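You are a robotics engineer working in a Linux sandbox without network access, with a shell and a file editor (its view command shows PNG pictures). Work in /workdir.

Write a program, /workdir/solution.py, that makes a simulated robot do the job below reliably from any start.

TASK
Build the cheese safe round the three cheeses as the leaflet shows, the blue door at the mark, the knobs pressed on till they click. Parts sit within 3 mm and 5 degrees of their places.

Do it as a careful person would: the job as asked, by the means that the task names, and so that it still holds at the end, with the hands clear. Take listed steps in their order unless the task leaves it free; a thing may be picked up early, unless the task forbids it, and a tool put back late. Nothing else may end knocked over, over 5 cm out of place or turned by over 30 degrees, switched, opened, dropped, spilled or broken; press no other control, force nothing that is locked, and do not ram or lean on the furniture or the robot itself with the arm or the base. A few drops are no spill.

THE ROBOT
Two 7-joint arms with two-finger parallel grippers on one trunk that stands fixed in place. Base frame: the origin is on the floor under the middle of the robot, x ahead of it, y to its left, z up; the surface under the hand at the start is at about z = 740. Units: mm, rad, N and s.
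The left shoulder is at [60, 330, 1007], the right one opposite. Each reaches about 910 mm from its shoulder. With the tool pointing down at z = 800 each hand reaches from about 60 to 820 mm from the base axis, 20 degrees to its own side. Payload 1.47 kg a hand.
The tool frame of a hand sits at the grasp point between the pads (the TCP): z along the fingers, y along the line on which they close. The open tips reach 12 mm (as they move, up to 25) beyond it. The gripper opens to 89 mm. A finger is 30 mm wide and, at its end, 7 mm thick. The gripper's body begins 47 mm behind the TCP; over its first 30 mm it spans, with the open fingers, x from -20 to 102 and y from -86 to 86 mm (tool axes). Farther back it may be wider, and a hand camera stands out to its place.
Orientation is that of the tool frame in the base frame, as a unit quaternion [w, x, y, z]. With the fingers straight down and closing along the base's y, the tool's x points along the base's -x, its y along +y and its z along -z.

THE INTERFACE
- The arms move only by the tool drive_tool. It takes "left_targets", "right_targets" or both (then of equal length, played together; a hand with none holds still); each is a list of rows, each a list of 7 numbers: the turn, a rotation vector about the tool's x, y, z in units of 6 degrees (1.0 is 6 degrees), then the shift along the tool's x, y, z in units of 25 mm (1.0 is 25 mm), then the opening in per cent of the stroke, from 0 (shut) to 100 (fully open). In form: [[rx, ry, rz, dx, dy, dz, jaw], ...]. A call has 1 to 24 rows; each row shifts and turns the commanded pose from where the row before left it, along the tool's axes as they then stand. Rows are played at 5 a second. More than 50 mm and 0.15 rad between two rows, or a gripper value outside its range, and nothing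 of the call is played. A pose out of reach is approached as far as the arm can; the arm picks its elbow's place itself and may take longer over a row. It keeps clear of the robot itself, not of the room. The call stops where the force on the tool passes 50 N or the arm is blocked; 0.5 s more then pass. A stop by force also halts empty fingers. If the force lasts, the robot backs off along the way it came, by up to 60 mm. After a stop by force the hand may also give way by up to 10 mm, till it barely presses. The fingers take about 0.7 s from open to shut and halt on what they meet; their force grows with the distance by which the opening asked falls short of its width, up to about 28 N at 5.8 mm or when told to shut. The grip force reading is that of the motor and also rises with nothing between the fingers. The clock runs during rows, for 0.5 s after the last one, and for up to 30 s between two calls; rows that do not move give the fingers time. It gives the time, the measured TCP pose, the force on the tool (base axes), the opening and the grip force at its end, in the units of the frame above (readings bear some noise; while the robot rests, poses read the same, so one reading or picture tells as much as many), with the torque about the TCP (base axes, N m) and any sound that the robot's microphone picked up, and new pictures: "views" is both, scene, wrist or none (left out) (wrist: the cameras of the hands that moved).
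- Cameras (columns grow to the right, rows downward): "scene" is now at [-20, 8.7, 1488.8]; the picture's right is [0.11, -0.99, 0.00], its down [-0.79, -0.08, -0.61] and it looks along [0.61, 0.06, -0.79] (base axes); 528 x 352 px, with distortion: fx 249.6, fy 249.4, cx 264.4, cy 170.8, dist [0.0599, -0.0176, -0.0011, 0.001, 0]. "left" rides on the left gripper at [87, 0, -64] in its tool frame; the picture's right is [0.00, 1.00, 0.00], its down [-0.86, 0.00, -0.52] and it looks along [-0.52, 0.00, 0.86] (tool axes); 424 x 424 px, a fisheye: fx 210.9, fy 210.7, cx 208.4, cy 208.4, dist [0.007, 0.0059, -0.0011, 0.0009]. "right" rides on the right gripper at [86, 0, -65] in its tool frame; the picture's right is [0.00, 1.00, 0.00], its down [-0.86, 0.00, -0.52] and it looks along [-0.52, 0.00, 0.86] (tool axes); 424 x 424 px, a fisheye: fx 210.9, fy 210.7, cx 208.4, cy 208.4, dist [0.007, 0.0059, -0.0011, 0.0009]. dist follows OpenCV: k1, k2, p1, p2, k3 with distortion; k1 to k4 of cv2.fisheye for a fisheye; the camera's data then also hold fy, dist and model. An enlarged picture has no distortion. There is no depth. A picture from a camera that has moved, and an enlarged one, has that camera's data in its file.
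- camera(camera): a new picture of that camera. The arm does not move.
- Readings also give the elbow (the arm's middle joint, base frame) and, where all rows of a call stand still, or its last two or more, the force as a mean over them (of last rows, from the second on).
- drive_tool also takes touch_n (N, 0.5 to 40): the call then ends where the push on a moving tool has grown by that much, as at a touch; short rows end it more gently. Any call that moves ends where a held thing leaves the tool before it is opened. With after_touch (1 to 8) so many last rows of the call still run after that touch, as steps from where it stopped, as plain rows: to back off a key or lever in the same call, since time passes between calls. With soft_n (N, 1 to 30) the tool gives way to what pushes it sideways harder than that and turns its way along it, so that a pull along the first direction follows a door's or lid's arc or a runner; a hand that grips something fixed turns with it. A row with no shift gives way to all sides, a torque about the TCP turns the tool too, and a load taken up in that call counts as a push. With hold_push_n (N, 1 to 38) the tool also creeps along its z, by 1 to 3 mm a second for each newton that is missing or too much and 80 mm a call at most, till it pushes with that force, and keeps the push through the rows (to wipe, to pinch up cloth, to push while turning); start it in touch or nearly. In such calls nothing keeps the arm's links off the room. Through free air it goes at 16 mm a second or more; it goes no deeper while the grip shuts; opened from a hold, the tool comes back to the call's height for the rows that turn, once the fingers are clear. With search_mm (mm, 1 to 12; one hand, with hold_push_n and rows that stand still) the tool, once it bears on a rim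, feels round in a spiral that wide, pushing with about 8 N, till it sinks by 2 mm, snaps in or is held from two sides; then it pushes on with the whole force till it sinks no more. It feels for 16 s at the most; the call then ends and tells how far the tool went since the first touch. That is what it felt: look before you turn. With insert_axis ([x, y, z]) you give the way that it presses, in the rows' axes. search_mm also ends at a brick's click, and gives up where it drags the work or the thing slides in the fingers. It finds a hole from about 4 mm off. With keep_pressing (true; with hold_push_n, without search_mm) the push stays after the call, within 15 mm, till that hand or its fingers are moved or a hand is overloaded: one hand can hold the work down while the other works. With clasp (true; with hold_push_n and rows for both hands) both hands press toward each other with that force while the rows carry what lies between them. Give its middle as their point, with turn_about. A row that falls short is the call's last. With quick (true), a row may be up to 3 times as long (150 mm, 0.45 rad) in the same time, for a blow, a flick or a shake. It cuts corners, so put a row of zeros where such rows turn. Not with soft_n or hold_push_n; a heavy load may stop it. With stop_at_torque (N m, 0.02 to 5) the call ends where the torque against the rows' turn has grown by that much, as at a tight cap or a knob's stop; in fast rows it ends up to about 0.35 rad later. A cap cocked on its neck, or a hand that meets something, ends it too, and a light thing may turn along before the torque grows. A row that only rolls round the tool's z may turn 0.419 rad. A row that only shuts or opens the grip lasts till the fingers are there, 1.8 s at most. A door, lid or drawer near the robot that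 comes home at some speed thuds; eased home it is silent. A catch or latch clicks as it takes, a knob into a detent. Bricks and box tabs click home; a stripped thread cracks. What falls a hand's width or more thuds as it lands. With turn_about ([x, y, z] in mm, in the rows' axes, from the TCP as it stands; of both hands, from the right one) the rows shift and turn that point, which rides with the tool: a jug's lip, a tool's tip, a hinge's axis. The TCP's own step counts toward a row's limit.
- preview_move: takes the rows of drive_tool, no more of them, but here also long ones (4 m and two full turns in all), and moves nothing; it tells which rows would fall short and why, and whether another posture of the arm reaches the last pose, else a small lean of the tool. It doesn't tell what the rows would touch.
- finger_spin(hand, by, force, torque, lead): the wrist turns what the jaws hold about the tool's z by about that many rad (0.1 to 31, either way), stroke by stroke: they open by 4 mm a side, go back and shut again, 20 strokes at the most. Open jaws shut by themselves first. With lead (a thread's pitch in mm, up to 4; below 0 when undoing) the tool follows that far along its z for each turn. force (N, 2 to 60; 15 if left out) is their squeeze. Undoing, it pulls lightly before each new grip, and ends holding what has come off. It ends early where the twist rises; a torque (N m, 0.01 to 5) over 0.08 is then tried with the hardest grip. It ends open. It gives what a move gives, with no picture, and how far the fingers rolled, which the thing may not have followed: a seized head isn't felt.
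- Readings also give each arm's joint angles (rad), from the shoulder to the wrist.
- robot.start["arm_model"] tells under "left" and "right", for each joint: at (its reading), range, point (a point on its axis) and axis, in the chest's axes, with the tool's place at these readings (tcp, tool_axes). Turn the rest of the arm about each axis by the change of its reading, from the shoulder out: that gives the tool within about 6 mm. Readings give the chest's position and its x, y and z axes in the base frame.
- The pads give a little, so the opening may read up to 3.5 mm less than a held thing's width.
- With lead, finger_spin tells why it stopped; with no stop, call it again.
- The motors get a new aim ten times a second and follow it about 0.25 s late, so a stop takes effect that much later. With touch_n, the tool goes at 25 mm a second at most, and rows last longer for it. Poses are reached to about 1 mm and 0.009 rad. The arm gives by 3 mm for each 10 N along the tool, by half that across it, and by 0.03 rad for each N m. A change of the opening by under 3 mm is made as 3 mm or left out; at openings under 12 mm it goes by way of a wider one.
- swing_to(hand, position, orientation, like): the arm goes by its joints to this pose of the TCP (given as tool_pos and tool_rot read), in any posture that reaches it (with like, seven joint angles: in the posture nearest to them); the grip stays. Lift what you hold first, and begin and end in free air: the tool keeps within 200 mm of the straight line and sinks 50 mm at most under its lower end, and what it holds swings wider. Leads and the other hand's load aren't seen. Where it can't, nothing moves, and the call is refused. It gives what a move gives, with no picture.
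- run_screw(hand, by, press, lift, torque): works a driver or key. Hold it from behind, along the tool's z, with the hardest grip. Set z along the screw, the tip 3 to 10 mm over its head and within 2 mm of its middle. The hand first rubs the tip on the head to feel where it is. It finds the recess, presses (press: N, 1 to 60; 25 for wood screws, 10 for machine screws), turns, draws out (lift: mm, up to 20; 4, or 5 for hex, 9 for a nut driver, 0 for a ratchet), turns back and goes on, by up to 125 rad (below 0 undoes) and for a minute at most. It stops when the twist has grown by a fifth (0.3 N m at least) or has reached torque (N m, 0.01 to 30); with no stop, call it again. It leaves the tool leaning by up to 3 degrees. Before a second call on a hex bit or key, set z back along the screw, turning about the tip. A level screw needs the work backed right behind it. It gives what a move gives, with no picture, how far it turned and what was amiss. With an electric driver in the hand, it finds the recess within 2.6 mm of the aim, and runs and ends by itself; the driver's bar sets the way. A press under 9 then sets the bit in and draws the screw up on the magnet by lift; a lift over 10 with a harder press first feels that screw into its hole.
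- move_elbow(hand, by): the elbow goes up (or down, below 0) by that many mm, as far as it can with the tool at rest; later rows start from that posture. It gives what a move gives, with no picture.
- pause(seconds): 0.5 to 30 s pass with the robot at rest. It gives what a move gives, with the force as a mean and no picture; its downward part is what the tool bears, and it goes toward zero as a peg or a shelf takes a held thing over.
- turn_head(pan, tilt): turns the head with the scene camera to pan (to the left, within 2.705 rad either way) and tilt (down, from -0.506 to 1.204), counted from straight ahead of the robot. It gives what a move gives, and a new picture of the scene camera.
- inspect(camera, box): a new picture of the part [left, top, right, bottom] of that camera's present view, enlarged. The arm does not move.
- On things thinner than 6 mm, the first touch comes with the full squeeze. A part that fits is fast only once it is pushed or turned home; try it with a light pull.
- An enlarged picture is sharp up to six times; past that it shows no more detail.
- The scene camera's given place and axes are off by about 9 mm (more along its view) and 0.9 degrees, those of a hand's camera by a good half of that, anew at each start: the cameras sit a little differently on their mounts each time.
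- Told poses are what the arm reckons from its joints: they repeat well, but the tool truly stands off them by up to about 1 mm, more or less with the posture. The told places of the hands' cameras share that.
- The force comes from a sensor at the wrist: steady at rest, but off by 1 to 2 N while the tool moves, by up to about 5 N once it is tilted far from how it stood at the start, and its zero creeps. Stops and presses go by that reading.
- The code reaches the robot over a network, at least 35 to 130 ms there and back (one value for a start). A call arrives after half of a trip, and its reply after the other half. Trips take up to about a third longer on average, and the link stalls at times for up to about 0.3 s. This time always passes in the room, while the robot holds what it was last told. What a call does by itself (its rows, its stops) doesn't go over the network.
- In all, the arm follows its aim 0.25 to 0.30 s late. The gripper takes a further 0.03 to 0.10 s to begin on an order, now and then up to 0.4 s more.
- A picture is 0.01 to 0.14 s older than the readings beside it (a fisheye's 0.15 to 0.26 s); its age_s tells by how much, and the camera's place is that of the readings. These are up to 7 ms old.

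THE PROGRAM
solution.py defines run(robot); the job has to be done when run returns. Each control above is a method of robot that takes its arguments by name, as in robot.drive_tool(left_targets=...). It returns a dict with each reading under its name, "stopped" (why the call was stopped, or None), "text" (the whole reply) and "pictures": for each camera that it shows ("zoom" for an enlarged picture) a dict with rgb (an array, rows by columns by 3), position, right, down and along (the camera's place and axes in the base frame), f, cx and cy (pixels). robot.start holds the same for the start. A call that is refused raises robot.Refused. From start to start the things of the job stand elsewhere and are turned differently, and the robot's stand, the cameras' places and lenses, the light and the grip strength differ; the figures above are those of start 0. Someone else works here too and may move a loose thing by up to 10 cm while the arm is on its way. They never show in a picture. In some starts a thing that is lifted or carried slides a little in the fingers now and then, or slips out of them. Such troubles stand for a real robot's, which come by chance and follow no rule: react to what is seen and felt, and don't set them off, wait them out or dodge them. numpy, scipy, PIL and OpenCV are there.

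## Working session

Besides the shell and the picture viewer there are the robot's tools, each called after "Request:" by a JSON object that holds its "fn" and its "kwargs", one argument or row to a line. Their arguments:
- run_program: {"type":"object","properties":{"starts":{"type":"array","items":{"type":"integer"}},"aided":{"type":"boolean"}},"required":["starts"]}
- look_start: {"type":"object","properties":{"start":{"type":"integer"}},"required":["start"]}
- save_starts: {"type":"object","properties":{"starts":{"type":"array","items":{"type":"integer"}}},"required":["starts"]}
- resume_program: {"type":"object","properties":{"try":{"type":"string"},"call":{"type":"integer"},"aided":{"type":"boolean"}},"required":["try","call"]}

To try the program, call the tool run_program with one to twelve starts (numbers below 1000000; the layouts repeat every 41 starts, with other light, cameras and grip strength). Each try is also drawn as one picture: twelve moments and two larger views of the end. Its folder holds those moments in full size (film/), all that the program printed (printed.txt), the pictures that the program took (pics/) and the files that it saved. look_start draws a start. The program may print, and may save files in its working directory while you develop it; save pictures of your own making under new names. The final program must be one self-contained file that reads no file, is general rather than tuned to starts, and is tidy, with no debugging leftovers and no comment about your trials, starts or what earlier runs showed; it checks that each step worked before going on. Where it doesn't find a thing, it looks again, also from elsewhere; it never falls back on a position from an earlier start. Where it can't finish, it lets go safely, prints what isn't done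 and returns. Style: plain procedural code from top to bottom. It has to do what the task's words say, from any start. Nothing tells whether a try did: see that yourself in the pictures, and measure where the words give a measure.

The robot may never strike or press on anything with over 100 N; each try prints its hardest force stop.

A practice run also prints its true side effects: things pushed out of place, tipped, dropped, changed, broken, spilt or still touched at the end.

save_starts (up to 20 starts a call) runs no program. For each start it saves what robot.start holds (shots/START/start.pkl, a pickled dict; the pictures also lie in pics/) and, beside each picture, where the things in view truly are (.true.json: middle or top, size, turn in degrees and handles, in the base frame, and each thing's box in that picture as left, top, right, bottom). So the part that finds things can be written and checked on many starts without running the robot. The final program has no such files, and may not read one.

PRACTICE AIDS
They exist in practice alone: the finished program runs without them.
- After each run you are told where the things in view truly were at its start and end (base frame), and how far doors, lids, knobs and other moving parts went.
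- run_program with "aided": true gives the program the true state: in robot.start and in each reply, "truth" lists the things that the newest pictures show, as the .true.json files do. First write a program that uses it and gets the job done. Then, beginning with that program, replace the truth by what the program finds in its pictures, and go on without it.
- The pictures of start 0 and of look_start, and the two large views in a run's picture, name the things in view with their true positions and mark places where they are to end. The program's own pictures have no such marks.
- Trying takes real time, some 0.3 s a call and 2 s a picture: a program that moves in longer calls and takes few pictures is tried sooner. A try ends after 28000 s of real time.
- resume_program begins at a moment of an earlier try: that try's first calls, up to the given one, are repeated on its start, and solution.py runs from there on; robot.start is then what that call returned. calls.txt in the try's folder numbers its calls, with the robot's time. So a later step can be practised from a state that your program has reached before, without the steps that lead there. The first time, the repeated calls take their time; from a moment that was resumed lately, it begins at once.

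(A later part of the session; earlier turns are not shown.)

```bash
cd /workdir; cat src/d_motion.py src/e_find.py
```

```text
# ---------------------------------------------------------------- moving

def call(command, **arguments):
    try:
        reply = getattr(link["robot"], command)(**arguments)
    except link["robot"].Refused as refusal:
        raise Trouble("the robot refused: %s" % refusal)
    link["now"].update(reply)
    link["heard"] += " ".join(line for line in reply["text"].splitlines() if line.startswith("heard"))
    return reply


def tool(hand):
    pose = frame(*link["now"][hand + "_tool_pos"])
    pose[:3, :3] = Rotation.from_quat(np.roll(link["now"][hand + "_tool_rot"], -1)).as_matrix()
    return pose


def opening(hand):
    return link["now"][hand + "_gripper_width"]


def force(hand):
    return np.array(link["now"][hand + "_contact_force"], float)


def wrist_of(hand, pose):
    return pose[..., :3, 3] - HAND_LENGTH * pose[..., :3, 2] - SHOULDER[hand]


def heading(hand, pose):
    wrist = wrist_of(hand, pose)
    return np.degrees(np.arctan2(wrist[..., 1], wrist[..., 0]))


def wrist_turn(hand, pose):
    return wrap(yaw_of(pose) - heading(hand, pose))


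def spare_reach(hand, pose):
    wrist = wrist_of(hand, pose)
    along = (wrist * pose[..., :3, 2]).sum(-1)
    return UPPER_ARM + FOREARM - np.hypot(along, np.sqrt((wrist ** 2).sum(-1) - along ** 2) - WRIST_OFFSET)


def within_reach(hand, pose, spare=6.0):
    """The pose, drawn level toward the shoulder as far as the arm needs."""
    inward = frame(yaw=heading(hand, pose))[:3, 0]
    for _ in range(8):
        pose = frame(*inward * min(spare_reach(hand, pose) - spare, 0.0)) @ pose
    return pose


def swing(hand, pose):
    """Go by the joints to a pose, in the plain posture with the elbow up."""
    wrist, side = wrist_of(hand, pose), np.sign(SHOULDER[hand][1])
    out = np.hypot(*wrist[:2]) - WRIST_OFFSET
    span, lean = np.hypot(out, wrist[2]), np.arctan2(out, wrist[2])
    upper = lean - np.arccos((UPPER_ARM ** 2 + span ** 2 - FOREARM ** 2) / (2 * UPPER_ARM * span)) - 0.177
    fore = lean + np.arccos((FOREARM ** 2 + span ** 2 - UPPER_ARM ** 2) / (2 * FOREARM * span)) + 0.223
    like = [-side * np.radians(heading(hand, pose)), upper, 0.0, fore - upper, 0.0, np.pi - fore,
            side * np.radians(wrist_turn(hand, pose))]
    call("swing_to", hand=hand, position=pose[:3, 3].tolist(), like=[float(angle) for angle in like],
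         orientation=np.roll(Rotation.from_matrix(pose[:3, :3]).as_quat(), 1).tolist())


def drive(hand, poses, pace=40.0, **options):
    """Take the tool from where it stands through the poses, `pace` mm a row. Tells why it stopped, if it did."""
    rows, here = [], tool(hand)
    for pose in poses:
        whole = untwist(inv(here) @ pose)
        count = int(max(np.linalg.norm(whole[:3]) / pace, np.linalg.norm(whole[3:]) / min(8.4, pace / 2))) + 1
        marks = [between(here, pose, index / count) for index in range(count + 1)]
        for before, after in zip(marks, marks[1:]):
            step = untwist(inv(before) @ after)
            rows.append(np.r_[step[3:] / 6, step[:3] / 25, np.clip(100 * jaw[hand] / STROKE, 0, 100)].tolist())
        here = pose
    for first in range(0, len(rows), 24):
        stopped = call("drive_tool", **{hand + "_targets": rows[first:first + 24]}, **options)["stopped"]
        check_load(hand, stopped)
        if stopped:
            return stopped
    return None


def empty(hand, kind):
    """Whether the fingers have closed farther than a thing of some kind would let them."""
    return opening(hand) < max(HANDLING[kind][0] - 4.5, jaw[hand] + 0.9)


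def check_load(hand, stopped):
    """Notice if the held thing has left the fingers. Right over a seat, it is likely to have fallen into that;
    anywhere else it has to be searched for."""
    if hand not in load:
        return
    name, held = load[hand]
    if empty(hand, kind_of(name)) or "left the tool" in (stopped or ""):
        pose = tool(hand) @ held
        for place, holder in (link["taken from"], link["bound for"]):
            if holder and apart(pose, place) < 8:
                things[name], seat[name] = place, holder
        del load[hand]
        fallen.add(name)
        raise Trouble("the %s slipped out of the fingers" % kind_of(name))


def rise(hand, height, pace=20.0, **options):
    return drive(hand, [raised(tool(hand), height)], pace, **options)


def set_jaw(hand, width):
    jaw[hand] = width
    drive(hand, [tool(hand)])


def hand_points(width):
    return skin(hand_solids(width) + CAMERA_SOLIDS, 14.0)


def body_of(hand):
    """Points on the hand and on what it holds, in the tool's axes."""
    if hand not in load:
        return np.vstack([hand_points(opening(hand)), hand_points(jaw[hand])])
    name, held = load[hand]
    return np.vstack([hand_points(opening(hand)), apply(held, skin(SOLIDS[kind_of(name)], 12.0))])


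def room_for(body, pose, solids):
    """How far points that ride with the tool stay from the solids and from all below them, up to 60 mm."""
    points, room = apply(pose, body), 60.0
    for place, solid in solids:
        middle, size = apply(place, solid.mean(0)), np.abs(place[:3, :3]) @ (solid[1] - solid[0]) / 2
        near = points[(points[:, 2] < middle[2] + size[2] + room) & (np.abs(points - middle)[:, :2] < size[:2] + room).all(1)]
        room = np.min(distance_to(np.maximum(near, [-np.inf, -np.inf, middle[2]]), [(place, solid)]), initial=room)
    return float(room)


def column(hand, pose, height):
    """Poses from one straight up to a height, bent toward the shoulder where the arm ends."""
    spare = min(6.0, spare_reach(hand, pose))
    return [within_reach(hand, raised(pose, up), spare)
            for up in np.linspace(0, height - pose[2, 3], int((height - pose[2, 3]) / 38) + 2)]


def crossing(hand, start, end):
    """Poses between two, turning the way that the wrist allows."""
    turn = wrist_turn(hand, end) - wrist_turn(hand, start) + heading(hand, end) - heading(hand, start)
    count = int(max(np.linalg.norm(end[:3, 3] - start[:3, 3]) / 38, abs(turn) / 7.5)) + 1
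    unturned = end.copy()
    unturned[:3, :3] = frame(yaw=-turn)[:3, :3] @ end[:3, :3]
    poses = [between(start, unturned, index / count) for index in range(count + 1)]
    for index, pose in enumerate(poses):
        pose[:3, :3] = frame(yaw=turn * index / count)[:3, :3] @ pose[:3, :3]
    return [within_reach(hand, pose, min(6.0, spare_reach(hand, start), spare_reach(hand, end))) for pose in poses]


def distinct(poses):
    return [pose for before, pose in zip(poses, poses[1:]) if not np.allclose(before, pose, atol=1e-3)]


def travel(hand, goal):
    """Go to a pose by the lowest way that is clear of everything, feeling the way down where it is narrow."""
    start, body, solids = tool(hand), body_of(hand), all_but()
    at_ends = min(room_for(body, start, solids), room_for(body, goal, solids))
    ways = []
    for height in max(start[2, 3], goal[2, 3]) + np.array([0, 20, 45, 75, 110, 150, 200, 260, 320]):
        up, down = column(hand, start, height), column(hand, goal, height)[::-1]
        across = crossing(hand, up[-1], down[0])
        short = len(across) <= 3 and height == max(start[2, 3], goal[2, 3])
        overhead = min(room_for(body, pose, solids) for pose in across) - (min(at_ends - 1, 20) if short else 20)
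        spare = min(overhead, min(room_for(body, pose, solids) for pose in up + down) - min(at_ends - 1, 8), 0)
        ways.append((spare, min(overhead - SLIDING_ROOM * (hand in load and not short), 0), up + across, down))
        if ways[-1][:2] == (0, 0) or height > 1150:
            break
    spare, _, over, down = max(ways, key=lambda way: way[:2])
    if spare < -6 or room_for(body, goal, solids) < 0:
        raise Trouble("no clear way for the %s hand" % hand)
    roomy = len(list(itertools.takewhile(lambda pose: room_for(body, pose, solids) > 11, down[1:]))) + 1
    if (drive(hand, distinct([start] + over + down[:roomy])) or drive(hand, distinct(down[roomy - 1:]), touch_n=8.0)
            or np.linalg.norm(tool(hand)[:3, 3] - goal[:3, 3]) > 8):
        raise Trouble("the %s hand was stopped on its way" % hand)


def park_pose(hand):
    side = np.sign(SHOULDER[hand][1])
    return grip(300, 500 * side, 1100, 90 * side)


def twisted(hand):
    """Whether the arm has wound itself far from the plain posture."""
    return abs(link["now"][hand + "_joint angles"][2]) > 1.4


def park(hand):
    """Take the hand out of the way, and unwind the arm there."""
    try:
        travel(hand, park_pose(hand))
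    except Trouble:
        if room_for(body_of(hand), raised(tool(hand), -50), all_but()) < 30:
            raise
    swing(hand, park_pose(hand))


# ---------------------------------------------------------------- finding things

def zoom(camera, eye, points):
    """An enlarged picture of the part of a camera's view that shows the points."""
    lens = link["lens", camera]
    size = np.array(lens["soft"].shape[1::-1], float)
    local = apply(inv(eye), points)
    flat = np.clip(local[:, :2] / np.maximum(local[:, 2:], 1.0), -1.3, 1.3)
    half = size * max(np.max(np.ptp(flat, axis=0) / size) / 2, (0.33 if camera in SHOULDER else 0.15) / size[1])
    window = (flat.min(0) + flat.max(0)) / 2 + half * np.array([[-1, -1], [1, -1], [1, 1], [-1, 1]])
    pixels = np.clip(project(lens, np.eye(4), np.c_[window, np.ones(4)]), 0, size)
    left, top = np.maximum(pixels[0], [pixels[3, 0], pixels[1, 1]])
    right, bottom = np.minimum(pixels[2], [pixels[1, 0], pixels[3, 1]])
    if min(right - left, bottom - top) < 20:
        return picture(call("camera", camera=camera)["pictures"][camera], camera)
    return picture(call("inspect", camera=camera, box=[left, top, right, bottom])["pictures"]["zoom"], camera)


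def look(hand, points=None):
    """A picture from a hand at rest: the whole view, or enlarged round the points."""
    call("pause", seconds=0.5)
    if points is None:
        return picture(call("camera", camera=hand)["pictures"][hand], hand)
    return zoom(hand, tool(hand) @ link["holder", hand] @ twist(mount[hand]), points)


def overview():
    """Pictures of the table from the head."""
    whole = link["head"] = picture(call("turn_head", pan=next(link["pans"]), tilt=0.85)["pictures"]["scene"], "scene")
    tiles = [lattice(xs, ys, [TABLE, TABLE + 60]) for xs in ((260, 610), (590, 980))
             for ys in ((-650, -210), (-230, 210), (190, 630))]
    return [whole] + [zoom("scene", eye_of(whole), tile) for tile in tiles]


def riders(name):
    return [other for other in things if seat.get(other) == name]


def relocate(name, pose):
    """Note a thing's new place; what stands in it goes along."""
    for other in riders(name):
        things[other] = pose @ inv(things[name]) @ things[other]
    things[name] = pose


def pattern(name):
    """The coloured patches of a thing together with all that stands in it."""
    others, kind = riders(name), kind_of(name)
    return (ON_WOOD if kind in ROUND and footing(name)[2, 3] > TABLE + 5 else PATCHES)[kind] + [
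        (colour, 2 * weight / max(len(others), 4), np.round(apply(inv(things[name]) @ things[other], points)))
        for other in others for colour, weight, points in PATCHES[kind_of(other)] if weight > 0]


def loose(names):
    return [name for name in names if name in things and name not in seat]


def missing():
    held = [name for name, _ in load.values()]
    return [name for name in LARGE + CHEESES + KNOBS if name not in things and name not in held]


def find_edge(pics):
    xs, ys = np.arange(150.0, 700.0, 2.0), np.arange(-300.0, 301.0, 20.0)
    green = cv2.erode(plan_view(pics, "green", xs, ys, TABLE - 35), np.ones((7, 1), np.uint8)) > 0.7
    link["edge"] = theilslopes(xs[green.argmax(0)] - 6, ys, method="joint")[:2]


def forget(name):
    for other in riders(name) + [name]:
        del things[other]
        seat.pop(other, None)


def survey(pics):
    """Look in pictures for the things whose places are not known."""
    for name in [name for name in missing() if name in LARGE]:
        things[name] = np.eye(4)
        for other, place in RACKED.get(name, {}).items():
            things[other], seat[other] = place, name
        sweep = {"leaflet": 44, "post rack": 90}.get(name, 180)
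        (score, pose), = spot(pics, pattern(name), TOP, np.arange(-sweep, sweep, 3) - 90)
        relocate(name, pose)
        if score < LEAST_SCORE[name]:
            forget(name)
    for kind in ROUND:
        wanted = [name for name in missing() if kind_of(name) == kind]
        if wanted:
            found = spot(pics, PATCHES[kind], TOP, count=len(wanted), known=all_but())
            things.update({name: pose for name, (score, pose) in zip(wanted, found) if score > LEAST_SCORE[kind]})


def survey_tops(pics):
    """Look for fallen cheeses and knobs on the roof and on the base."""
    for holder, name in itertools.product(("roof", "base"), sorted(fallen)):
        if holder in things and kind_of(name) in ROUND and name not in things:
            (x, y, z), solid = things[holder][:3, 3], SOLIDS[holder][0]
            found = spot(pics, ON_WOOD[kind_of(name)], (x - 145, x + 145, y - 145, y + 145), count=5,
                         z=z + solid[1, 2], known=all_but())
            found = [pose for score, pose in found if score > 0.5 and distance_to(pose[:3, 3], [(things[holder], solid)]) < 1]
            if found:
                things[name] = found[0]


def fit_large(pics, name, others):
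    """Fit a large thing close to where it is thought to be, and farther off if that suits better."""
    near, far = (fit(pics, name, things[name], [span, span, 0, 0, 0, span / 3], [span, span, 0.5, 0.1, 0.1, 2], others=others)
                 for span in (6, 16))
    pose, share = far if far[1] > near[1] + 0.03 else near
    return upright(pose, things[name][2, 3]), share


def refine(pics, name):
    """Better the place of a large thing by its edges in the head's enlarged pictures. Tells whether they are there."""
    pose, share = fit_large(pics[1:], name, all_but(name))
    if share > 0.6:
        relocate(name, pose)
    return share > 0.6


def follow(pics, name):
    """Look whether a thing has been moved a little way, and note where to. Tells whether it has."""
    (x, y, z), yaw, known = footing(name)[:3, 3], yaw_of(footing(name)), all_but(name, *riders(name))
    yaws = [yaw] if kind_of(name) in ROUND else yaw + np.arange(-45, 46, 3)
    (stays, _), = spot(pics, pattern(name), (x - 3, x + 3, y - 3, y + 3), [yaw], z=z, known=known)
    (score, pose), = spot(pics, pattern(name), (x - 135, x + 135, y - 135, y + 135), yaws, z=z, known=known)
    if score < max(LEAST_SCORE[kind_of(name)], stays + 0.1):
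        return False
    relocate(name, pose)
    return True


def on_table(points):
    """How far points lie behind the table's front edge."""
    return points[..., 0] - np.polyval(link["edge"], points[..., 1])


def adjust(camera, pics, poses, spread, base_known):
    """Find the error of a camera's place, and with it the base's place, from the base's edges in its pictures.
    `spread` is what the camera's shift, its turn and the arm's own error in each view may amount to."""
    scale = np.r_[np.repeat(spread[:2], 3), np.full(3, 0.01 if base_known else 1e3), np.full(3 * len(pics), spread[2])]
    matches = [edge_matches(pic, pose, *outline(pic, "base", pose, EDGES["base"], []), 2, True)
               for pic, pose in zip(pics, poses)]

    def misses(values):
        base = things["base"] @ frame(values[6], values[7], 0, values[8])
        eyes = [frame(*error) @ pic["told"] @ twist(values[:6]) for pic, error in zip(pics, values[9:].reshape(-1, 3))]
        pixels = np.concatenate([((project(pic, eye, apply(base, points)) - found) * normals).sum(1)
                                 for pic, eye, (points, found, normals) in zip(pics, eyes, matches)])
        return np.r_[pixels / (1 + (pixels / 0.5) ** 2) ** 0.25, values / scale]

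    solved = least_squares(misses, np.r_[mount[camera], np.zeros(len(scale) - 6)], x_scale="jac")
    mount[camera] = solved.x[:6]
    relocate("base", things["base"] @ frame(solved.x[6], solved.x[7], 0, solved.x[8]))
    return max(np.median(np.abs(solved.fun)) / 0.6, np.abs(solved.x[9:]).max() / 2.5) < 1


def corners_of(solids, margin):
    return np.vstack([apply(pose, lattice(*(solid + [[-margin], [margin]]).T)) for pose, solid in solids])


def carried():
    return [(tool(hand) @ held, solid) for hand, (name, held) in load.items() for solid in SOLIDS[kind_of(name)]]


def fit_base(pics, pose, others=()):
    """Lay the base on pictures from a camera whose place is not yet known well."""
    return max((fit(pics, "base", raised(pose, height), [7, 7, 0, 0, 0, 4], [9, 9, 9, 1, 1, 4], others=others)
                for height in (0, -5, 5, -10, 10)), key=lambda found: found[1])


def calibrate(hand):
    """Look at the base from four sides to learn how the hand's camera sits."""
    pics, poses = [], []
    for turn, aside in ((-85, 0), (-25, 70), (25, -70), (85, 0)):
        facing = heading(hand, grip(*things["base"][:3, 3]))
        view = frame(*things["base"][:2, 3], 0, facing) @ grip(-10, aside, TABLE + 245, turn)
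        travel(hand, within_reach(hand, view, 15))
        pic = look(hand, corners_of(solids_of(["base"]), 20))
        x, y = things["base"][:2, 3]
        (_, pose), = spot([pic], PATCHES["base"], (x - 130, x + 130, y - 130, y + 130), TURNS)
        pose, share = fit_base([pic], pose, all_but("base"))
        if share < 0.6:
            raise Trouble("the %s camera does not see the base" % hand)
        if apart(pose, things["base"]) > 20:
            relocate("base", upright(pose, TABLE))
        pics.append(pic)
        poses.append(pose)
    relocate("base", upright(poses[-1], TABLE))
    if not adjust(hand, pics, poses, (5.0, 0.35, 0.5), False):
        mount[hand] = np.zeros(6)
        raise Trouble("the views of the base do not agree")


def register_head(pics):
    """Learn how the head's camera sits from the base, whose place is known."""
    (_, pose), = spot(pics, PATCHES["base"], TOP, TURNS)
    tiles = [pic for pic in pics[1:] if len(outline(pic, "base", pose, EDGES["base"], [])[0]) > 40]
    adjust("scene", tiles, [fit_base(tiles, pose)[0]] * len(tiles), (8.0, 0.6, 0.01), True)


def recognise_round(pic, name, others):
    """Measure a cheese or knob, whether it stands or has toppled."""
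    kind, (x, y, z) = kind_of(name), footing(name)[:3, 3]
    (score, foot), = spot([pic], pattern(name), (x - 15, x + 15, y - 15, y + 15), [yaw_of(footing(name))], 1, 1.5, z, others)
    pose, share = fit([pic], kind, foot, [4, 4, 0, 0, 0, 0], others=others)
    for lean in TOPPLED[kind] if share < 0.85 else ():
        rest, turning = resting(kind, lean), lean < 180
        for turn in range(0, 360, 30) if turning else (0,):
            tried, merit = fit([pic], kind, foot @ frame(yaw=turn) @ rest, [6, 6, 0, 0, 0, 18 * turning],
                               others=others, pivot=inv(rest))
            if merit > max(share, 0.7):
                pose, share = tried, merit
    return pose if score > 0.6 * LEAST_SCORE[kind] and share > 0.6 else None


def recognise(pic, name):
    """Measure a thing close to where it is thought to be. Gives its pose, or None."""
    kind, pose, others = kind_of(name), things[name], all_but(name) + carried()
    if kind in ROUND:
        return recognise_round(pic, name, others)
    if seat.get(name) == "base" and kind in HELD_EDGES:
        pose, share = fit([pic], kind, pose, [3, 3, 0, 0, 0, 3], edges=HELD_EDGES[kind], others=others)
        return pose if share > 0.55 else None
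    span = {"panel rack": [1, 4, 0, 0, 0, 2], "post rack": [3, 3, 0, 0, 0, 2]}.get(seat.get(name))
    pose, share = fit([pic], kind, pose, span, others=others) if span else fit_large([pic], name, others)
    if share < (0.4 if kind == "post" else 0.55):
        return None
    return turned_by_grooves(pic, pose) if kind == "post" else pose


def locate(hand, name, pic=None):
    """Look at a thing from the hand. Tells whether it is where it was thought to be; if not, notes where it went."""
    if seat.get(name) in RACKED and not locate(hand, seat[name]):
        return False
    points = corners_of(solids_of([name]), 18)
    points[:, 2] = np.maximum(points[:, 2], points[:, 2].max() - 60)
    pic, before = pic or look(hand, points), things[name]
    pose = recognise(pic, name)
    if pose is not None:
        near = apart(pose, before) < 18 + 12 * (kind_of(name) in ROUND) and np.linalg.norm(untwist(inv(before) @ pose)[3:]) < 20
        if name == "roof" and name in seat:
            relocate("base", pose @ inv(things[name]) @ things["base"])
        relocate(name, pose)
        return near
    if follow([look(hand)], seat.get(name, name)):
        return False
    if name in fallen or (kind_of(name) in ROUND and name not in seat):
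        forget(name)
    raise Trouble("the %s is not where it was" % kind_of(name))


def fit_load(hand, pic, held, span, slack):
    """Lay the held thing on a picture, first across the jaws and then between them. Gives its pose in the
    tool's axes and its merit: the share of its edges that was found, less a little for having slid."""
    name, before = load[hand]
    kind, pose = kind_of(name), tool(hand) @ held
    free = np.array([1, 1, 1, 1, kind not in ROUND, 1])
    for wide, near in ((0 * free, slack * np.array([0, 1, 0, 1, 0, 1])), (span * free, slack * free)):
        pose, share = fit([pic], kind, pose, wide, near, HELD_EDGES.get(kind), all_but(), inv(held))
    slide = untwist(inv(tool(hand)) @ pose @ inv(before))
    return inv(tool(hand)) @ pose, share - 0.003 * (np.linalg.norm(slide[:3]) + abs(slide[4]))


def search_load(hand, pic, slack):
    """Find the held thing in a picture, wherever in the jaws it may have slid."""
    name, held = load[hand]
    depths, tips = ((0, 10), (0,)) if kind_of(name) in ROUND else ((0, 12, 24), (0, -8, 8, -16, 16))
    starts = [twist([x, 0, z, 0, tip, 0]) @ held for x in (0, -10, 10) for z in depths for tip in tips]
    for count in (6, 2, 1):
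        found = sorted((fit_load(hand, pic, start, [6, 0, 7, 0, 5, 0], slack) for start in starts), key=lambda one: -one[1])
        starts = [pose for pose, _ in found[:count]]
    if found[0][1] < 0.45:
        raise Trouble("the %s is not seen in the fingers" % kind_of(name))
    load[hand] = name, starts[0]


def measure_load(hand):
    """See how the held thing lies in the fingers now. A panel shows the hand only its edge, which tells little."""
    name, held = load[hand]
    pic = look(hand, corners_of(carried(), 12))
    if kind_of(name) == "panel":
        load[hand] = name, fit_load(hand, pic, held, [0] * 6, [0.5, 1, 0, 0.5, 0, 0.7])[0]
    else:
        search_load(hand, pic, [2, 1, 2, 0.5, 2, 0.7])
    link["hanging"] = force(hand)[2]


def wake(robot):
    link.update({"robot": robot, "now": dict(robot.start), "heard": "", "at work": "right", "bound for": (None, None),
                 "pans": itertools.cycle((0.0, 0.1, -0.1))})
    for camera, raw in robot.start["pictures"].items():
        link["lens", camera], mount[camera] = picture(raw, camera), np.zeros(6)
    for hand in SHOULDER:
        link["holder", hand], jaw[hand] = inv(tool(hand)) @ link["lens", hand]["told"], STROKE
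```

```bash
cd /workdir; cat src/f_plan.py
```

```text
# ---------------------------------------------------------------- planning

def pinch(low, width, yaw=0.0, tilt=0.0, x=0.0, y=0.0):
    """Tool pose that holds a thing of some width with the lowest corner of the fingers at the height `low`."""
    lean = np.radians(tilt)
    return grip(x, y, low + 15 * abs(np.sin(lean)) + 8 * np.cos(lean), yaw, tilt) @ frame(z=8 - finger_reach(width))


# For each kind: its width in the jaws, their opening round it, how far the empty hand stays above its grip,
# how far it is lifted to come free, and how high it is held over its place.
HANDLING = {"cheese": (50, 68, 48, 25, 80), "post": (24, 42, 72, 30, 46), "panel": (6, 28, 40, 32, 160),
            "roof": (14, 40, 40, 20, 32), "knob": (19, 42, 40, 20, 40), "door": (2 * HALF_BLOCK, 70, 36, 32, 168)}
LIGHT_GRIP = {"knob": 17.0}   # the opening asked for; fingers that are told to shut would flick a sliding knob away
SAME_TURNS = {"cheese": range(0, 360, 15), "knob": range(0, 360, 15), "panel": (0, 180), "door": (0, 180),
              "post": (0,), "roof": (0,)}
GRIPS = {
    "cheese": [(abs(tilt) / 8, pinch(9, 50, 0, tilt)) for tilt in (0, 12, -12, 24)],
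    "post": [(abs(tilt) / 6, pinch(POST_TOP - 39, 24, yaw, tilt)) for yaw in (0, 90, 180, 270) for tilt in (0, 12, -12)],
    "panel": [(abs(tilt) / 5 + x / 15, pinch(PANEL_TOP - 20, 6, 0, tilt, x))
              for tilt, x in ((0, 0), (7, 0), (-7, 0), (-14, 10), (-14, 30), (-21, 35))],
    "roof": [(abs(tilt) / 6, pinch(ROOF_TOP + 3.5, 14, yaw, tilt)) for yaw in (0, 180) for tilt in (0, 10, -10, 20)],
    "knob": [(abs(tilt) / 6 + x / 2, pinch(2.5, 19, 0, tilt, x))
             for tilt, x in ((0, 0), (12, 0), (-12, 0), (24, 0), (-24, 0), (36, 0), (-12, 9))],
    "door": [(abs(tilt) / 8, pinch(DOOR_FRAME + 3, 2 * HALF_BLOCK, 90, tilt)) for tilt in (0, 8, 16, 24, -8, -16)],
}

# Grasps for a toppled cheese or knob whose top leans toward +x. The first can right it; the others only move it.
LYING_GRIPS = {
    "cheese": [(0, pinch(17.5, 50, 0, -15, -1))]
    + [(6 + abs(tilt) / 6, pinch(15, 50, yaw, tilt)) for yaw in (0, 180) for tilt in (0, 15, -15, 30)],
    "knob": [(0, pinch(2, 19, 0, -15, 6))]
    + [(6 + abs(tilt) / 6 + abs(x) / 6, frame(yaw=yaw) @ pinch(2, 19, 0, tilt, x)) for yaw in (0, 90, 180, 270)
       for tilt, x in ((0, 0), (15, 0), (-15, 0), (30, 0), (0, 9), (0, -9), (-12, 9))],
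}

# The base is slid by the walls of two rings, or by the wall of one: (cost, width, tool pose).
SLIDING_GRIPS = [(0, 27, pinch(BASE_TOP + 0.8, 27, yaw + flip, 0, x, y))
                 for x, y, yaw in ((0, -31.5, 90), (18.2, 0, 30), (-18.2, 0, 150)) for flip in (0, 180)] + [
    (2, 7, frame(x, y, 0, outward + turn) @ pinch(BASE_TOP + 0.8, 7, flip, 0, 0, 27.5))
    for (x, y), outward in zip(RINGS, (0, 120, -120)) for turn in (-80, -40, 0, 40, 80) for flip in (0, 180)]

PLACES = {
    "cheese": [frame(x, y, BASE_TOP) for x, y in RINGS],
    "post": [frame(x, y, BASE_TOP, yaw) for x, y, yaw in CORNERS],
    "panel": [frame(80, 0, BASE_TOP, 90), frame(0, 80, BASE_TOP), frame(-80, 0, BASE_TOP, 90)],
    "roof": [frame(z=BASE_TOP + POST_TOP)],
    "knob": [frame(1.05 * x, 1.05 * y, BASE_TOP + POST_TOP + ROOF_TOP) for x, y, _ in CORNERS],
    "door": [frame(0, -80, BASE_TOP)],
}
HANDS = {"cheese": ("right", "left"), "post": ("left",), "panel": ("left",), "roof": ("right",),
         "knob": ("right", "left"), "door": ("left",)}
BARRED = 100.0


def strain(hand, poses):
    """How ill tool poses suit an arm: near 0 if they are easy, BARRED if they cannot be taken."""
    spare, turn = spare_reach(hand, poses), np.abs(wrist_turn(hand, poses))
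    return 3 * ramp(spare, 35, 5) + (turn / 140) ** 2 + 6 * ramp(turn, 140, 165) + BARRED * ((spare < 5) | (turn > 165))


def best_pose(hand, poses, lift, width, solids):
    """The cheapest (cost, pose) of some tool poses, from each of which the hand has to rise by `lift`."""
    body, best = hand_points(width), (BARRED, poses[0])
    costs = [strain(hand, raised(pose, lift)) + abs(wrap(yaw_of(pose) - yaw_of(tool(hand)))) / 200 for pose in poses]
    for index in np.argsort(costs):
        if costs[index] < best[0]:
            room = room_for(body, poses[index], solids)
            best = min(best, (costs[index] + 4 * ramp(room, 16, 2) + BARRED * (room < 2), poses[index]),
                       key=lambda option: option[0])
    return best


def best_hold(hand, kind, pose, grasp, lift, solids):
    """The cheapest (cost, tool pose) that holds a thing of some kind standing at `pose` by a given grasp."""
    turns = SAME_TURNS[kind] if abs(pose[2, 2]) > 0.9 else (0,)
    return best_pose(hand, [pose @ frame(yaw=turn) @ grasp for turn in turns], lift, HANDLING[kind][1], solids)


def choose_grasp(names, goal, hands):
    """The cheapest (cost, hand, name, tool pose) to take one of some like things and set it at the goal."""
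    kind = kind_of(names[0])
    _, _, above, free, over = HANDLING[kind]
    best = (BARRED, None, None, None)
    for hand, (cost, grasp) in itertools.product(hands, (LYING_GRIPS if lying(names[0]) else GRIPS)[kind]):
        cost, grasp = cost + 2.0 * (hand != link["at work"]), inv(things[names[0]]) @ footing(names[0]) @ grasp
        if cost < best[0] and goal is not None:
            cost += best_hold(hand, kind, goal, grasp, over, all_but(*names))[0]
        for name in names:
            if cost < best[0]:
                more, pose = best_hold(hand, kind, things[name], grasp, max(above, free), all_but(name))
                best = min(best, (cost + more + apart(pose, tool(hand)) / 300, hand, name, pose), key=lambda option: option[0])
    return best


def base_room(poses, solids):
    """How far the base stays from the solids at each of some poses."""
    own = lattice([-105, 105], [-105, 105], [5]) @ poses[:, :3, :3].transpose(0, 2, 1) + poses[:, None, :3, 3]
    theirs = (corners_of(solids, 0) * [1, 1, 0] + [0, 0, TABLE + 15] - poses[:, None, :3, 3]) @ poses[:, :3, :3]
    return np.minimum(distance_to(own, solids).min(1), distance_to(theirs, [(np.eye(4), SOLIDS["base"][0])]).min(1))


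def slide_path(site, solids):
    """The (room, poses) of the roomiest of a few ways for the base to a site."""
    base, shares = things["base"], np.linspace(0, 1, 37)
    (x, y, _), turn = base[:3, 3], wrap(yaw_of(site) - yaw_of(base))
    best = (-np.inf, [base])
    for sideways, turning in itertools.product((1, 0.6, 1.7), (1, 0.5, 2.2)):
        path = [frame(x + (site[0, 3] - x) * share, y + (site[1, 3] - y) * share ** sideways, TABLE,
                      yaw_of(base) + turn * share ** turning) for share in shares]
        rooms = base_room(np.array(path), solids)
        room = 20.0 if rooms.min() > rooms[0] - 1 else min(rooms.min(), 20.0)
        best = max(best, (room, path[::3]), key=lambda option: option[0])
        if room > min(19, rooms[-1] - 1):
            break
    return best


def in_the_way(path):
    """The cheeses and knobs that the base would run into, and the knobs that would end too close to it."""
    swept = [(pose, SOLIDS["base"][0]) for pose in path]
    gap = {name: distance_to(raised(things[name], 15)[:3, 3], swept[1:]) for name in loose(CHEESES + KNOBS)}
    return [name for name in gap if (len(path) > 1 and gap[name] < (36 if name in CHEESES else 20))
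            or (name in KNOBS and distance_to(raised(things[name], 15)[:3, 3], swept[-1:]) < 85)]


def sliding_grip(path):
    """The cheapest (cost, hand, width, grasp) by which a hand can slide the base along a path."""
    solids = all_but("base", *CHEESES, *KNOBS)
    options = sorted(((cost + strain(hand, np.array(path) @ grasp).max() + 2.0 * (hand == "left"), hand, width, grasp)
                      for hand in SHOULDER for cost, width, grasp in SLIDING_GRIPS
                      if np.abs(np.diff(wrist_turn(hand, np.array(path) @ grasp))).max() < 90),
                     key=lambda option: option[0])
    for cost, hand, width, grasp in options:
        body = hand_points(width + 20)
        if cost < BARRED and all(room_for(body, pose @ grasp, solids) > 10 for pose in path[::2]):
            return cost, hand, width, grasp
    return BARRED, None, None, None


def site_strain(sites):
    """How hard it would be to build on the base at each of some poses."""
    total = 0.0
    for kind in ("post", "panel", "roof", "knob", "door"):
        for place in PLACES[kind]:
            over = sites @ raised(place, HANDLING[kind][4])
            total += (0.3 if kind in ("post", "knob") else 1.0) * np.min(
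                [cost + strain(hand, over @ (frame(yaw=turn) @ grasp))
                 + (strain(hand, raised(things[kind] @ grasp, 40)) if kind == "roof" else 0.0)
                 for hand in HANDS[kind] for turn in SAME_TURNS[kind][::3 if kind == "knob" else 1]
                 for cost, grasp in GRIPS[kind] if (cost, kind) != (0, "door")], axis=0)
    return total


def choose_site():
    """Where to build: the path of the base to a place that both hands reach well, as short as may be."""
    base, fixed = things["base"], solids_of(["post rack", "panel rack", "roof", "leaflet"])
    spots = lattice(np.arange(420, 660, 10), np.arange(-180, 180, 10), [0])
    yaws = [yaw_of(base)] + [yaw for yaw in range(-180, 180, 15) if abs(wrap(yaw - yaw_of(base))) < 120]
    sites = np.tile(np.array([frame(z=TABLE, yaw=yaw) for yaw in yaws]), (len(spots), 1, 1, 1))
    sites[..., :2, 3] = spots[:, None, :2]
    sites = np.concatenate([[base], sites.reshape(-1, 4, 4)])
    corners = lattice([-105, 105], [-105, 105], [0]) @ sites[:, :3, :3].transpose(0, 2, 1) + sites[:, None, :3, 3]
    room, inside = base_room(sites, fixed), on_table(corners).min(1)
    usable = (room > 8) & (inside > -10)
    usable[0] = True
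    sites, room, inside = sites[usable], room[usable], inside[usable]
    costs = (site_strain(sites) + 4 * ramp(room, 35, 8) + 5 * ramp(inside, 20, -10)
             + np.linalg.norm(sites[:, :2, 3] - base[:2, 3], axis=1) / 100 + np.abs(wrap(yaw_of(sites) - yaw_of(base))) / 40)
    stuck = {name for name in loose(CHEESES + KNOBS) if choose_grasp([name], None, ("right",))[1] is None}
    best = (np.inf, [base])
    for index in np.argsort(costs)[:600]:
        if costs[index] >= best[0]:
            break
        room, path = slide_path(sites[index], fixed) if index else (20.0, [base])
        blockers = in_the_way(path)
        cost = costs[index] + 6 * ramp(room, 18, 2) + 0.8 * len(blockers) + 20 * len(stuck.intersection(blockers))
        if cost < best[0] and room > 4:
            best = min(best, (cost + (2 + 0.3 * sliding_grip(path)[0] if index else 0), path), key=lambda option: option[0])
    return best[1]


def free_place(hand, name, near, path):
    """A good place on the table for a cheese or knob: close to a pose, and off the path of the base."""
    points = lattice(np.arange(300, 720, 12), np.arange(-120, 560, 12) * np.sign(SHOULDER[hand][1]), [TABLE + 5])
    room = np.min([distance_to(points, all_but(name, *CHEESES, *KNOBS)) - 20, on_table(points) - 40,
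                   distance_to(points, solids_of([other for other in loose(CHEESES + KNOBS) if other != name])),
                   distance_to(points, [(pose, SOLIDS["base"][0]) for pose in path]) - 30], axis=0)
    far = np.linalg.norm(points[:, :2] - SHOULDER[hand][:2], axis=1)
    cost = np.linalg.norm(points[:, :2] - near[:2, 3], axis=1) + 20 * np.maximum(60 - room, 0) + 5 * np.maximum(far - 620, 0)
    return frame(*points[cost.argmin(), :2], TABLE)
```

```bash
cd /workdir; cat src/g_steps.py src/z_run.py
```

```text
# ---------------------------------------------------------------- handling

def take_turn(hand):
    """Let one hand work, with the other out of its way and its camera measured."""
    if link["at work"] != hand or twisted(hand):
        park(link["at work"])
    link["at work"] = hand
    if not mount[hand].any():
        calibrate(hand)


def hover(hand, pose, height):
    travel(hand, within_reach(hand, raised(pose, height), 4.0))


def take(hand, name, grasp):
    """Grip a thing whose place is known, and lift it free."""
    width, wide, above, free, _ = HANDLING[kind_of(name)]
    pose = things[name] @ grasp
    travel(hand, raised(pose, above))
    if drive(hand, [pose], 5.0, touch_n=6.0):
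        rise(hand, pose[2, 3] + above - tool(hand)[2, 3])
        raise Trouble("the fingers met something on their way to the %s" % kind_of(name))
    set_jaw(hand, LIGHT_GRIP.get(kind_of(name), 0.0))
    if empty(hand, kind_of(name)) or opening(hand) > width + 3.0:
        let_go(hand, wide, above)
        raise Trouble("the fingers missed the %s" % kind_of(name))
    held = inv(tool(hand)) @ things[name]
    held[1, 3] = inv(grasp)[1, 3]
    load[hand], link["taken from"] = (name, held), (things.pop(name), seat.pop(name, None))
    fallen.discard(name)
    if rise(hand, free, 10.0):
        raise Trouble("the %s does not come free" % kind_of(name))


def pick_up(names, goal, hands):
    """Take one of some like things, by a grasp that suits its goal. One that has toppled is first stood up."""
    if not names:
        raise Trouble("a part is not to be found")
    _, wide, above, _, _ = HANDLING[kind_of(names[0])]
    for _ in range(9):
        toppled = [name for name in names if lying(name)][:1]
        _, hand, name, pose = choose_grasp(toppled, None, SHOULDER) if toppled else choose_grasp(names, goal, hands)
        if hand is None:
            raise Trouble("no hand can take a %s to its place" % kind_of(names[0]))
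        grasp, jaw[hand] = inv(things[name]) @ pose, wide
        take_turn(hand)
        hover(hand, things[name] @ grasp, max(above, 170) if name == "roof" else above)
        if locate(hand, name):
            take(hand, name, grasp)
            if not toppled:
                return hand
            stand_up(hand)
    raise Trouble("the %s does not stay in place" % kind_of(name))


def stand_up(hand):
    """Take the held cheese or knob, which had toppled, to a free place and tip it toward upright there.
    If the grasp does not allow that, lay it down so that it can be taken better."""
    name, held = load[hand]
    kind, lean = kind_of(name), lean_of(link["taken from"][0])
    width, wide = HANDLING[kind][:2]
    place = free_place(hand, name, tool(hand), [things["base"]])
    facing, tipped = place @ frame(yaw=heading(hand, grip(*place[:3, 3]))), pinch(2, width, 0, 63)
    righting = lean_of(tipped @ held) < lean - 70
    hold, turns = (tipped, (60, -60, 90, -90, 120, -120)) if righting else (resting(kind, lean) @ inv(held), (0, 40, -40, 80, -80))
    cost, pose = best_pose(hand, [facing @ frame(yaw=turn) @ hold for turn in turns], 30, wide, all_but())
    if cost >= BARRED:
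        raise Trouble("there is no room to stand the %s up" % kind)
    hover(hand, pose, 30)
    rise(hand, -36, 3.0, touch_n=3.0)
    release(hand, upright(pose @ held, TABLE) if righting else pose @ held)


def let_go(hand, wide, above):
    load.pop(hand, None)
    set_jaw(hand, wide)
    hold = within_reach(hand, raised(tool(hand), above), 2.0)
    drive(hand, [hold], 20.0)


def release(hand, pose, holder=None):
    """Leave the held thing standing at a pose."""
    name, _ = load[hand]
    things[name] = pose
    if holder:
        seat[name] = holder
    let_go(hand, *HANDLING[kind_of(name)][1:3])
    return name


def settle(hand, goal, point=(0, 0, 0), within=(0.6, 0.6, 1.0)):
    """Bring the held thing to a pose, so that one point of it is true within some mm along the thing's axes."""
    held = load[hand][1]
    drive(hand, [goal @ inv(held)], 15.0)
    for _ in range(7):
        miss = apply(goal, point) - apply(tool(hand) @ held, point)
        if (np.abs(miss @ goal[:3, :3]) < within).all():
            break
        drive(hand, [frame(*miss) @ tool(hand)])


def lower(hand, goal, touch):
    """Lower the held thing till it bears. Tells how far above its goal it stays."""
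    held = load[hand][1]
    rise(hand, goal[2, 3] - 4.0 - (tool(hand) @ held)[2, 3], 4.0, touch_n=touch)
    return (tool(hand) @ held)[2, 3] - goal[2, 3]


def set_in(hand, goal, clear, touch, point=(0, 0, 0), holder="base"):
    """Lower the held thing into its place from `clear` mm above it. Where it bears too early, try round about."""
    for x, y in ((0, 0), (0, 0), (2, 0), (-2, 0), (0, 2), (0, -2)):
        settle(hand, raised(goal @ frame(x, y), clear), point)
        height = lower(hand, goal, touch)
        if height < 3.5:
            return release(hand, goal, holder)
        rise(hand, max(clear - height, 0.0) + 5.0)
        measure_load(hand)
    raise Trouble("the %s does not go into its place" % kind_of(load[hand][0]))


def present(hand, pose):
    """Hold a panel near a pose, turned so that the head sees its face, and see from there how it hangs."""
    if kind_of(load[hand][0]) != "panel":
        return
    head, grasp = eye_of(link["head"]), inv(load[hand][1])
    way = (head - pose)[:3, 3] / np.linalg.norm((head - pose)[:3, 3])
    turned = [pose @ frame(yaw=turn) for turn in (0, 12, -12, 24, -24, 36, -36)]
    hover(hand, max(turned, key=lambda at: min(abs(way @ at[:3, 1]), 0.25) - (abs(wrist_turn(hand, at @ grasp)) > 150)) @ grasp, 20)
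    call("pause", seconds=0.5)
    search_load(hand, zoom("scene", head, corners_of(carried(), 25)), [2, 0.5, 2, 0.3, 2, 0.3])


def bring(hand, place, inward=0.0):
    """Carry the held thing over a place on the base, or some mm inward of it, and see how it hangs.
    Gives the place, turned as the thing will stand in it."""
    name, held = load[hand]
    over = HANDLING[kind_of(name)][4]
    cost, pose = best_hold(hand, kind_of(name), things["base"] @ place, inv(held), over, all_but())
    if cost >= BARRED:
        raise Trouble("the %s hand cannot bring the %s to its place" % (hand, kind_of(name)))
    waiting = frame(*things["base"][:3, :2] @ place[:2, 3] * -inward / 80) @ raised(pose @ held, over)
    present(hand, waiting)
    hover(hand, waiting @ inv(load[hand][1]), 0)
    measure_load(hand)
    return inv(things["base"]) @ pose @ held


def sight(hand, name, place, points):
    """Measure the base or the roof in a picture of some points round a place. Gives the picture."""
    pic = look(hand, apply(things["base"] @ place, points))
    if not locate(hand, name, pic):
        raise Trouble("the %s has moved" % name)
    return pic


def set_down(hand, goal, holder=None):
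    """Stand the held thing on the table or in a rack."""
    name, held = load[hand]
    goal = best_hold(hand, kind_of(name), goal, inv(held), 40, all_but(holder))[1] @ held
    present(hand, raised(goal, 50))
    hover(hand, goal @ inv(load[hand][1]), 45)
    measure_load(hand)
    set_in(hand, goal, HANDLING[kind_of(name)][3], 4.0, holder=holder)


def slide_base(path):
    """Pinch the base from above and slide it along a path."""
    _, hand, width, grasp = sliding_grip(path)
    if hand is None:
        raise Trouble("no hand can slide the base")
    if width < 10:   # held by a single wall, the base may swing: it is only drawn a little nearer
        path = path[:2] + [pose for pose in path[2:]
                           if apart(pose, path[0]) < 55 and abs(wrap(yaw_of(pose) - yaw_of(path[0]))) < 15]
    take_turn(hand)
    jaw[hand] = width + 22.0
    hover(hand, things["base"] @ grasp, 120)
    if not locate(hand, "base"):
        return
    pose = things["base"] @ grasp
    travel(hand, raised(pose, 16))
    if drive(hand, [raised(pose, 3)], 4.0, touch_n=5.0):
        raise Trouble("the fingers met something on their way to the base")
    set_jaw(hand, width + 7.0)
    rise(hand, -8, 1.0, touch_n=3.0)
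    rise(hand, 1.0 + finger_reach(width) - finger_reach(opening(hand)))
    set_jaw(hand, 0.0)
    if abs(opening(hand) - width) < 4:
        grasp = inv(things["base"]) @ tool(hand)
        for pose in path[1:]:
            if drive(hand, [pose @ grasp], 12.0, touch_n=20.0):
                break
        relocate("base", upright(tool(hand) @ inv(grasp), TABLE))
    let_go(hand, width + 12.0, 30)
    hover(hand, grip(*things["base"][:3, 3], yaw_of(tool(hand))), 220)
    locate(hand, "base")


def put_cheese(hand, place):
    place = bring(hand, place)
    sight(hand, "base", place, lattice([-110, 110], [-110, 110], [0]))
    set_in(hand, things["base"] @ place, 9, 4.0)


def put_post(hand, place):
    place = bring(hand, place)
    sight(hand, "base", place, lattice([-40, 90], [-40, 90], [0]))
    goal = things["base"] @ place
    name = set_in(hand, goal, TENON + 4, 8.0, (0, 0, -TENON))
    if not locate(hand, name) or apart(things[name], goal) > 3:
        raise Trouble("the post does not stand in its socket")


def post_at(pose):
    return min(POSTS, key=lambda name: apart(things[name], pose) if seat.get(name) == "base" else np.inf)


def mouth_of(goal):
    """The pose midway between the tops of the two grooves that take a sheet, and how far they lie from it."""
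    ends = []
    for side in (-1, 1):
        grooves = apply(things[post_at(goal @ frame(80 * side))], [(7, 0, POST_TOP), (0, 7, POST_TOP)])
        ends.append(min(grooves, key=lambda groove: np.linalg.norm(groove - goal[:3, 3])))
    way = ends[1] - ends[0]
    return frame(*(ends[0] + way / 2), np.degrees(np.arctan2(way[1], way[0]))), np.linalg.norm(way) / 2


def dip(hand, depth):
    """Feel whether the held thing goes down freely by some mm. If it bears, it is taken back up."""
    start = tool(hand)
    if not rise(hand, -depth, 2.0, touch_n=4.0) and force(hand)[2] - link["hanging"] < 1.5:
        return True
    rise(hand, start[2, 3] - tool(hand)[2, 3])
    if force(hand)[2] - link["hanging"] > 2.5:
        raise Trouble("the %s hangs lower than it seemed" % kind_of(load[hand][0]))
    measure_load(hand)
    return False


def thread(hand, mouth, half):
    """Set the lower corners of the held sheet into their grooves, one after the other."""
    side = max((-1, 1), key=lambda end: spare_reach(hand, mouth @ pitch(2.5 * end) @ inv(load[hand][1])))
    first, second = frame(side * HALF_PANEL), frame(-side * HALF_PANEL)
    for inset, across in ((2, 0), (3, 0.8), (3, -0.8), (3, 1.6), (3, -1.6), (3.5, 0)):
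        corner = mouth @ frame(side * (half - inset), across, 1.5)
        settle(hand, corner @ pitch(2.5 * side) @ inv(first), first[:3, 3], (0.7, 0.35, 0.8))
        if dip(hand, 4.5):
            break
    else:
        raise Trouble("the first corner does not find its groove")
    for nudge, swerve in ((0.2, 0), (1.2, 0), (0.8, 0.8), (0.8, -0.8), (0.8, 1.6), (0.8, -1.6), (2.2, 0)):
        corner = mouth @ frame(side * (half + nudge - 2 * HALF_PANEL), across + swerve, 1.5)
        settle(hand, corner @ twist([0, 0, 0, 0, 2.0 * side, -side * swerve * 0.4]) @ inv(second), second[:3, 3], (0.5, 0.35, 0.8))
        if dip(hand, 4.5):
            return
    raise Trouble("the second corner does not find its groove")


def slide_home(hand, mouth, half):
    """Thread the held sheet into its grooves and slide it down to the base."""
    thread(hand, mouth, half)
    goal = mouth @ frame(z=-POST_TOP)
    drive(hand, [raised(mouth, -8) @ inv(load[hand][1])], 4.0)
    if force(hand)[2] - link["hanging"] > 3.0 or not -3.0 < lower(hand, goal, 12.0) < 6.0:
        raise Trouble("the %s does not go down its grooves" % kind_of(load[hand][0]))
    name = release(hand, goal, "base")
    if recognise(look(hand), name) is None:
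        raise Trouble("the %s does not stand in its grooves" % kind_of(name))


def put_panel(hand, place):
    place = bring(hand, place, 45.0)
    pic = sight(hand, "base", place, lattice([-105, 105], [-25, 25], [0, POST_TOP]))
    for side in (-80, 80):
        locate(hand, post_at(things["base"] @ place @ frame(side)), pic)
    mouth, half = mouth_of(things["base"] @ place)
    drive(hand, [raised(mouth, 12) @ inv(load[hand][1])], 20.0)
    slide_home(hand, mouth, half)


def inspect_safe(hand):
    """Measure the base and its posts from above with the empty hand."""
    take_turn(hand)
    for _ in range(3):
        middle = things["base"][:3, 3]
        hover(hand, grip(*middle, heading(hand, grip(*middle))) @ frame(-20), 290)
        pic = look(hand, corners_of(solids_of(["base"] + riders("base")), 10))
        if locate(hand, "base", pic):
            break
    for name in POSTS:
        pose = recognise(pic, name)
        things[name] = things[name] if pose is None else pose


def put_roof(hand, place):
    bring(hand, place)
    pins = np.array([apply(things[post_at(things["base"] @ corner)], (*PIN, 0)) for corner in PLACES["post"]])
    way = pins[1] + pins[2] - pins[0] - pins[3] + np.cross(pins[2] + pins[3] - pins[0] - pins[1], [0, 0, 1])
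    goal = frame(*pins.mean(0), np.degrees(np.arctan2(way[1], way[0]))) @ frame(z=POST_TOP)
    set_in(hand, goal, PIN_TOP - POST_TOP + 4, 10.0)
    hover(hand, tool(hand), 130)
    locate(hand, "roof")


def put_knob(hand, place):
    place = bring(hand, place)
    sight(hand, "roof", place, lattice([-60, 60], [-60, 60], [0]))
    set_in(hand, things["base"] @ place, 14, 4.0)


def press(name):
    """Press a knob with the shut finger tips till it clicks."""
    hand = link["at work"]
    if apart(tool(hand), things[name]) > 40:
        hover(hand, best_hold(hand, "knob", things[name], GRIPS["knob"][0][1], 40, all_but(name))[1], 60)
        if not locate(hand, "roof"):
            raise Trouble("the safe has moved")
    top = tool(hand)
    top[:3, 3] = raised(things[name], KNOB_TOP)[:3, 3]
    top = top @ frame(z=-finger_reach(0.0))
    drive(hand, [raised(top, 12)])
    set_jaw(hand, 0.0)
    link["heard"] = ""
    for push in (18.0, 26.0, 34.0):
        rise(hand, -60.0, 3.0, touch_n=push)
        drive(hand, [raised(top, 12)], 10.0)
        if "snap" in link["heard"] or "click" in link["heard"]:
            return
    raise Trouble("the knob does not click")


def put_door(hand, place):
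    place = bring(hand, place)
    sight(hand, "roof", place, lattice([-105, 105], [-30, 30], [POST_TOP]))
    slot = things["base"] @ place @ frame(z=POST_TOP + ROOF_TOP)
    drive(hand, [raised(slot, 12) @ inv(load[hand][1])], 20.0)
    thread(hand, slot, 73.5)
    slide_home(hand, *mouth_of(things["base"] @ place))


# ---------------------------------------------------------------- the job

def search(pics):
    """Find all that is missing: in the head's pictures first, then from the hands."""
    survey(pics)
    survey_tops(pics)
    for hand, (x, y) in itertools.product(("right", "left"), ((430, 330), (560, 150), (480, -80))):
        if missing():
            take_turn(hand)
            view = grip(x, y * np.sign(SHOULDER[hand][1]), TABLE)
            hover(hand, grip(*view[:3, 3], heading(hand, view)), 290)
            survey([look(hand)])
    if missing():
        raise Trouble("the %s is not seen" % kind_of(missing()[0]))


def find_kit():
    """Find everything on the table, and learn from the base how the cameras sit."""
    for hand in SHOULDER:
        swing(hand, park_pose(hand))
    things.clear()
    pics = overview()
    survey(pics)
    if "base" not in things:
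        raise Trouble("the base is not seen")
    take_turn("right")
    register_head(pics)
    find_edge(pics)
    for name in loose(list(things)):
        if name != "base":
            forget(name)
    search(pics)
    for name in ("roof", *RACKED):
        refine(pics, name)


def place_base():
    """Slide the base to where both hands reach it well, with what is in its way set aside."""
    for _ in range(6):
        path = choose_site()
        for name in in_the_way(path):
            goal = free_place("right", name, things[name], path)
            set_down(pick_up([name], goal, ("right",)), goal)
        if len(path) > 1:
            slide_base(path)
        if apart(things["base"], path[-1]) < 12 and abs(wrap(yaw_of(things["base"]) - yaw_of(path[-1]))) < 6:
            return
    raise Trouble("the base does not slide to its place")


def install(names, put, place):
    """Take one of some like parts and put it into a place on the base."""
    goal = things["base"] @ place
    link["bound for"] = goal, "base"
    waiting = [name for name in names if name in things and name not in fitted]
    misplaced = [name for name in waiting if seat.get(name) == "base"]
    hand = link["at work"]
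    if hand not in load:
        hand = pick_up(misplaced or waiting, goal, HANDS[kind_of(names[0])])
    name, _ = load[hand]
    put(hand, place)
    fitted.append(name)


def clear_hand():
    """Put back what is held, and take the hand out of the way."""
    hand = link["at work"]
    if hand in load:
        set_down(hand, *link["taken from"])
    park(hand)


def look_again():
    clear_hand()
    pics = overview()
    for name in loose(["base", "roof", "post rack", "panel rack"]):
        if not refine(pics, name) and follow(pics, name):
            refine(pics, name)
    search(pics)


def persist(step, *arguments):
    """Do a step. After a mishap, look afresh and try again; a thing still in the hand gets a second try first."""
    for attempt in range(6):
        try:
            if attempt and step is not find_kit and not (load and attempt % 2 and step is install):
                look_again()
            return step(*arguments)
        except Trouble as trouble:
            reason = trouble
    raise reason


def far_first(kind):
    return sorted(PLACES[kind], key=lambda place: -apart(things["base"] @ place, frame(*SHOULDER["left"])))


def build():
    persist(find_kit)
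    persist(place_base)
    for names, put in ((CHEESES, put_cheese), (POSTS, put_post), (PANELS, put_panel)):
        for place in far_first(kind_of(names[0])):
            persist(install, names, put, place)
    persist(inspect_safe, "right")
    persist(install, ["roof"], put_roof, PLACES["roof"][0])
    for place in far_first("knob"):
        persist(install, KNOBS, put_knob, place)
        persist(press, fitted[-1])
    persist(install, ["door"], put_door, PLACES["door"][0])


def run(robot):
    wake(robot)
    try:
        build()
    except Trouble as trouble:
        left = [name for name in CHEESES + POSTS + PANELS + ["roof"] + KNOBS + ["door"] if name not in fitted]
        print("Stopped because %s. Not done: %s." % (trouble, ", ".join(left)))
    try:
        clear_hand()
    except Trouble as trouble:
        print("The hand is not clear: %s." % trouble)
```

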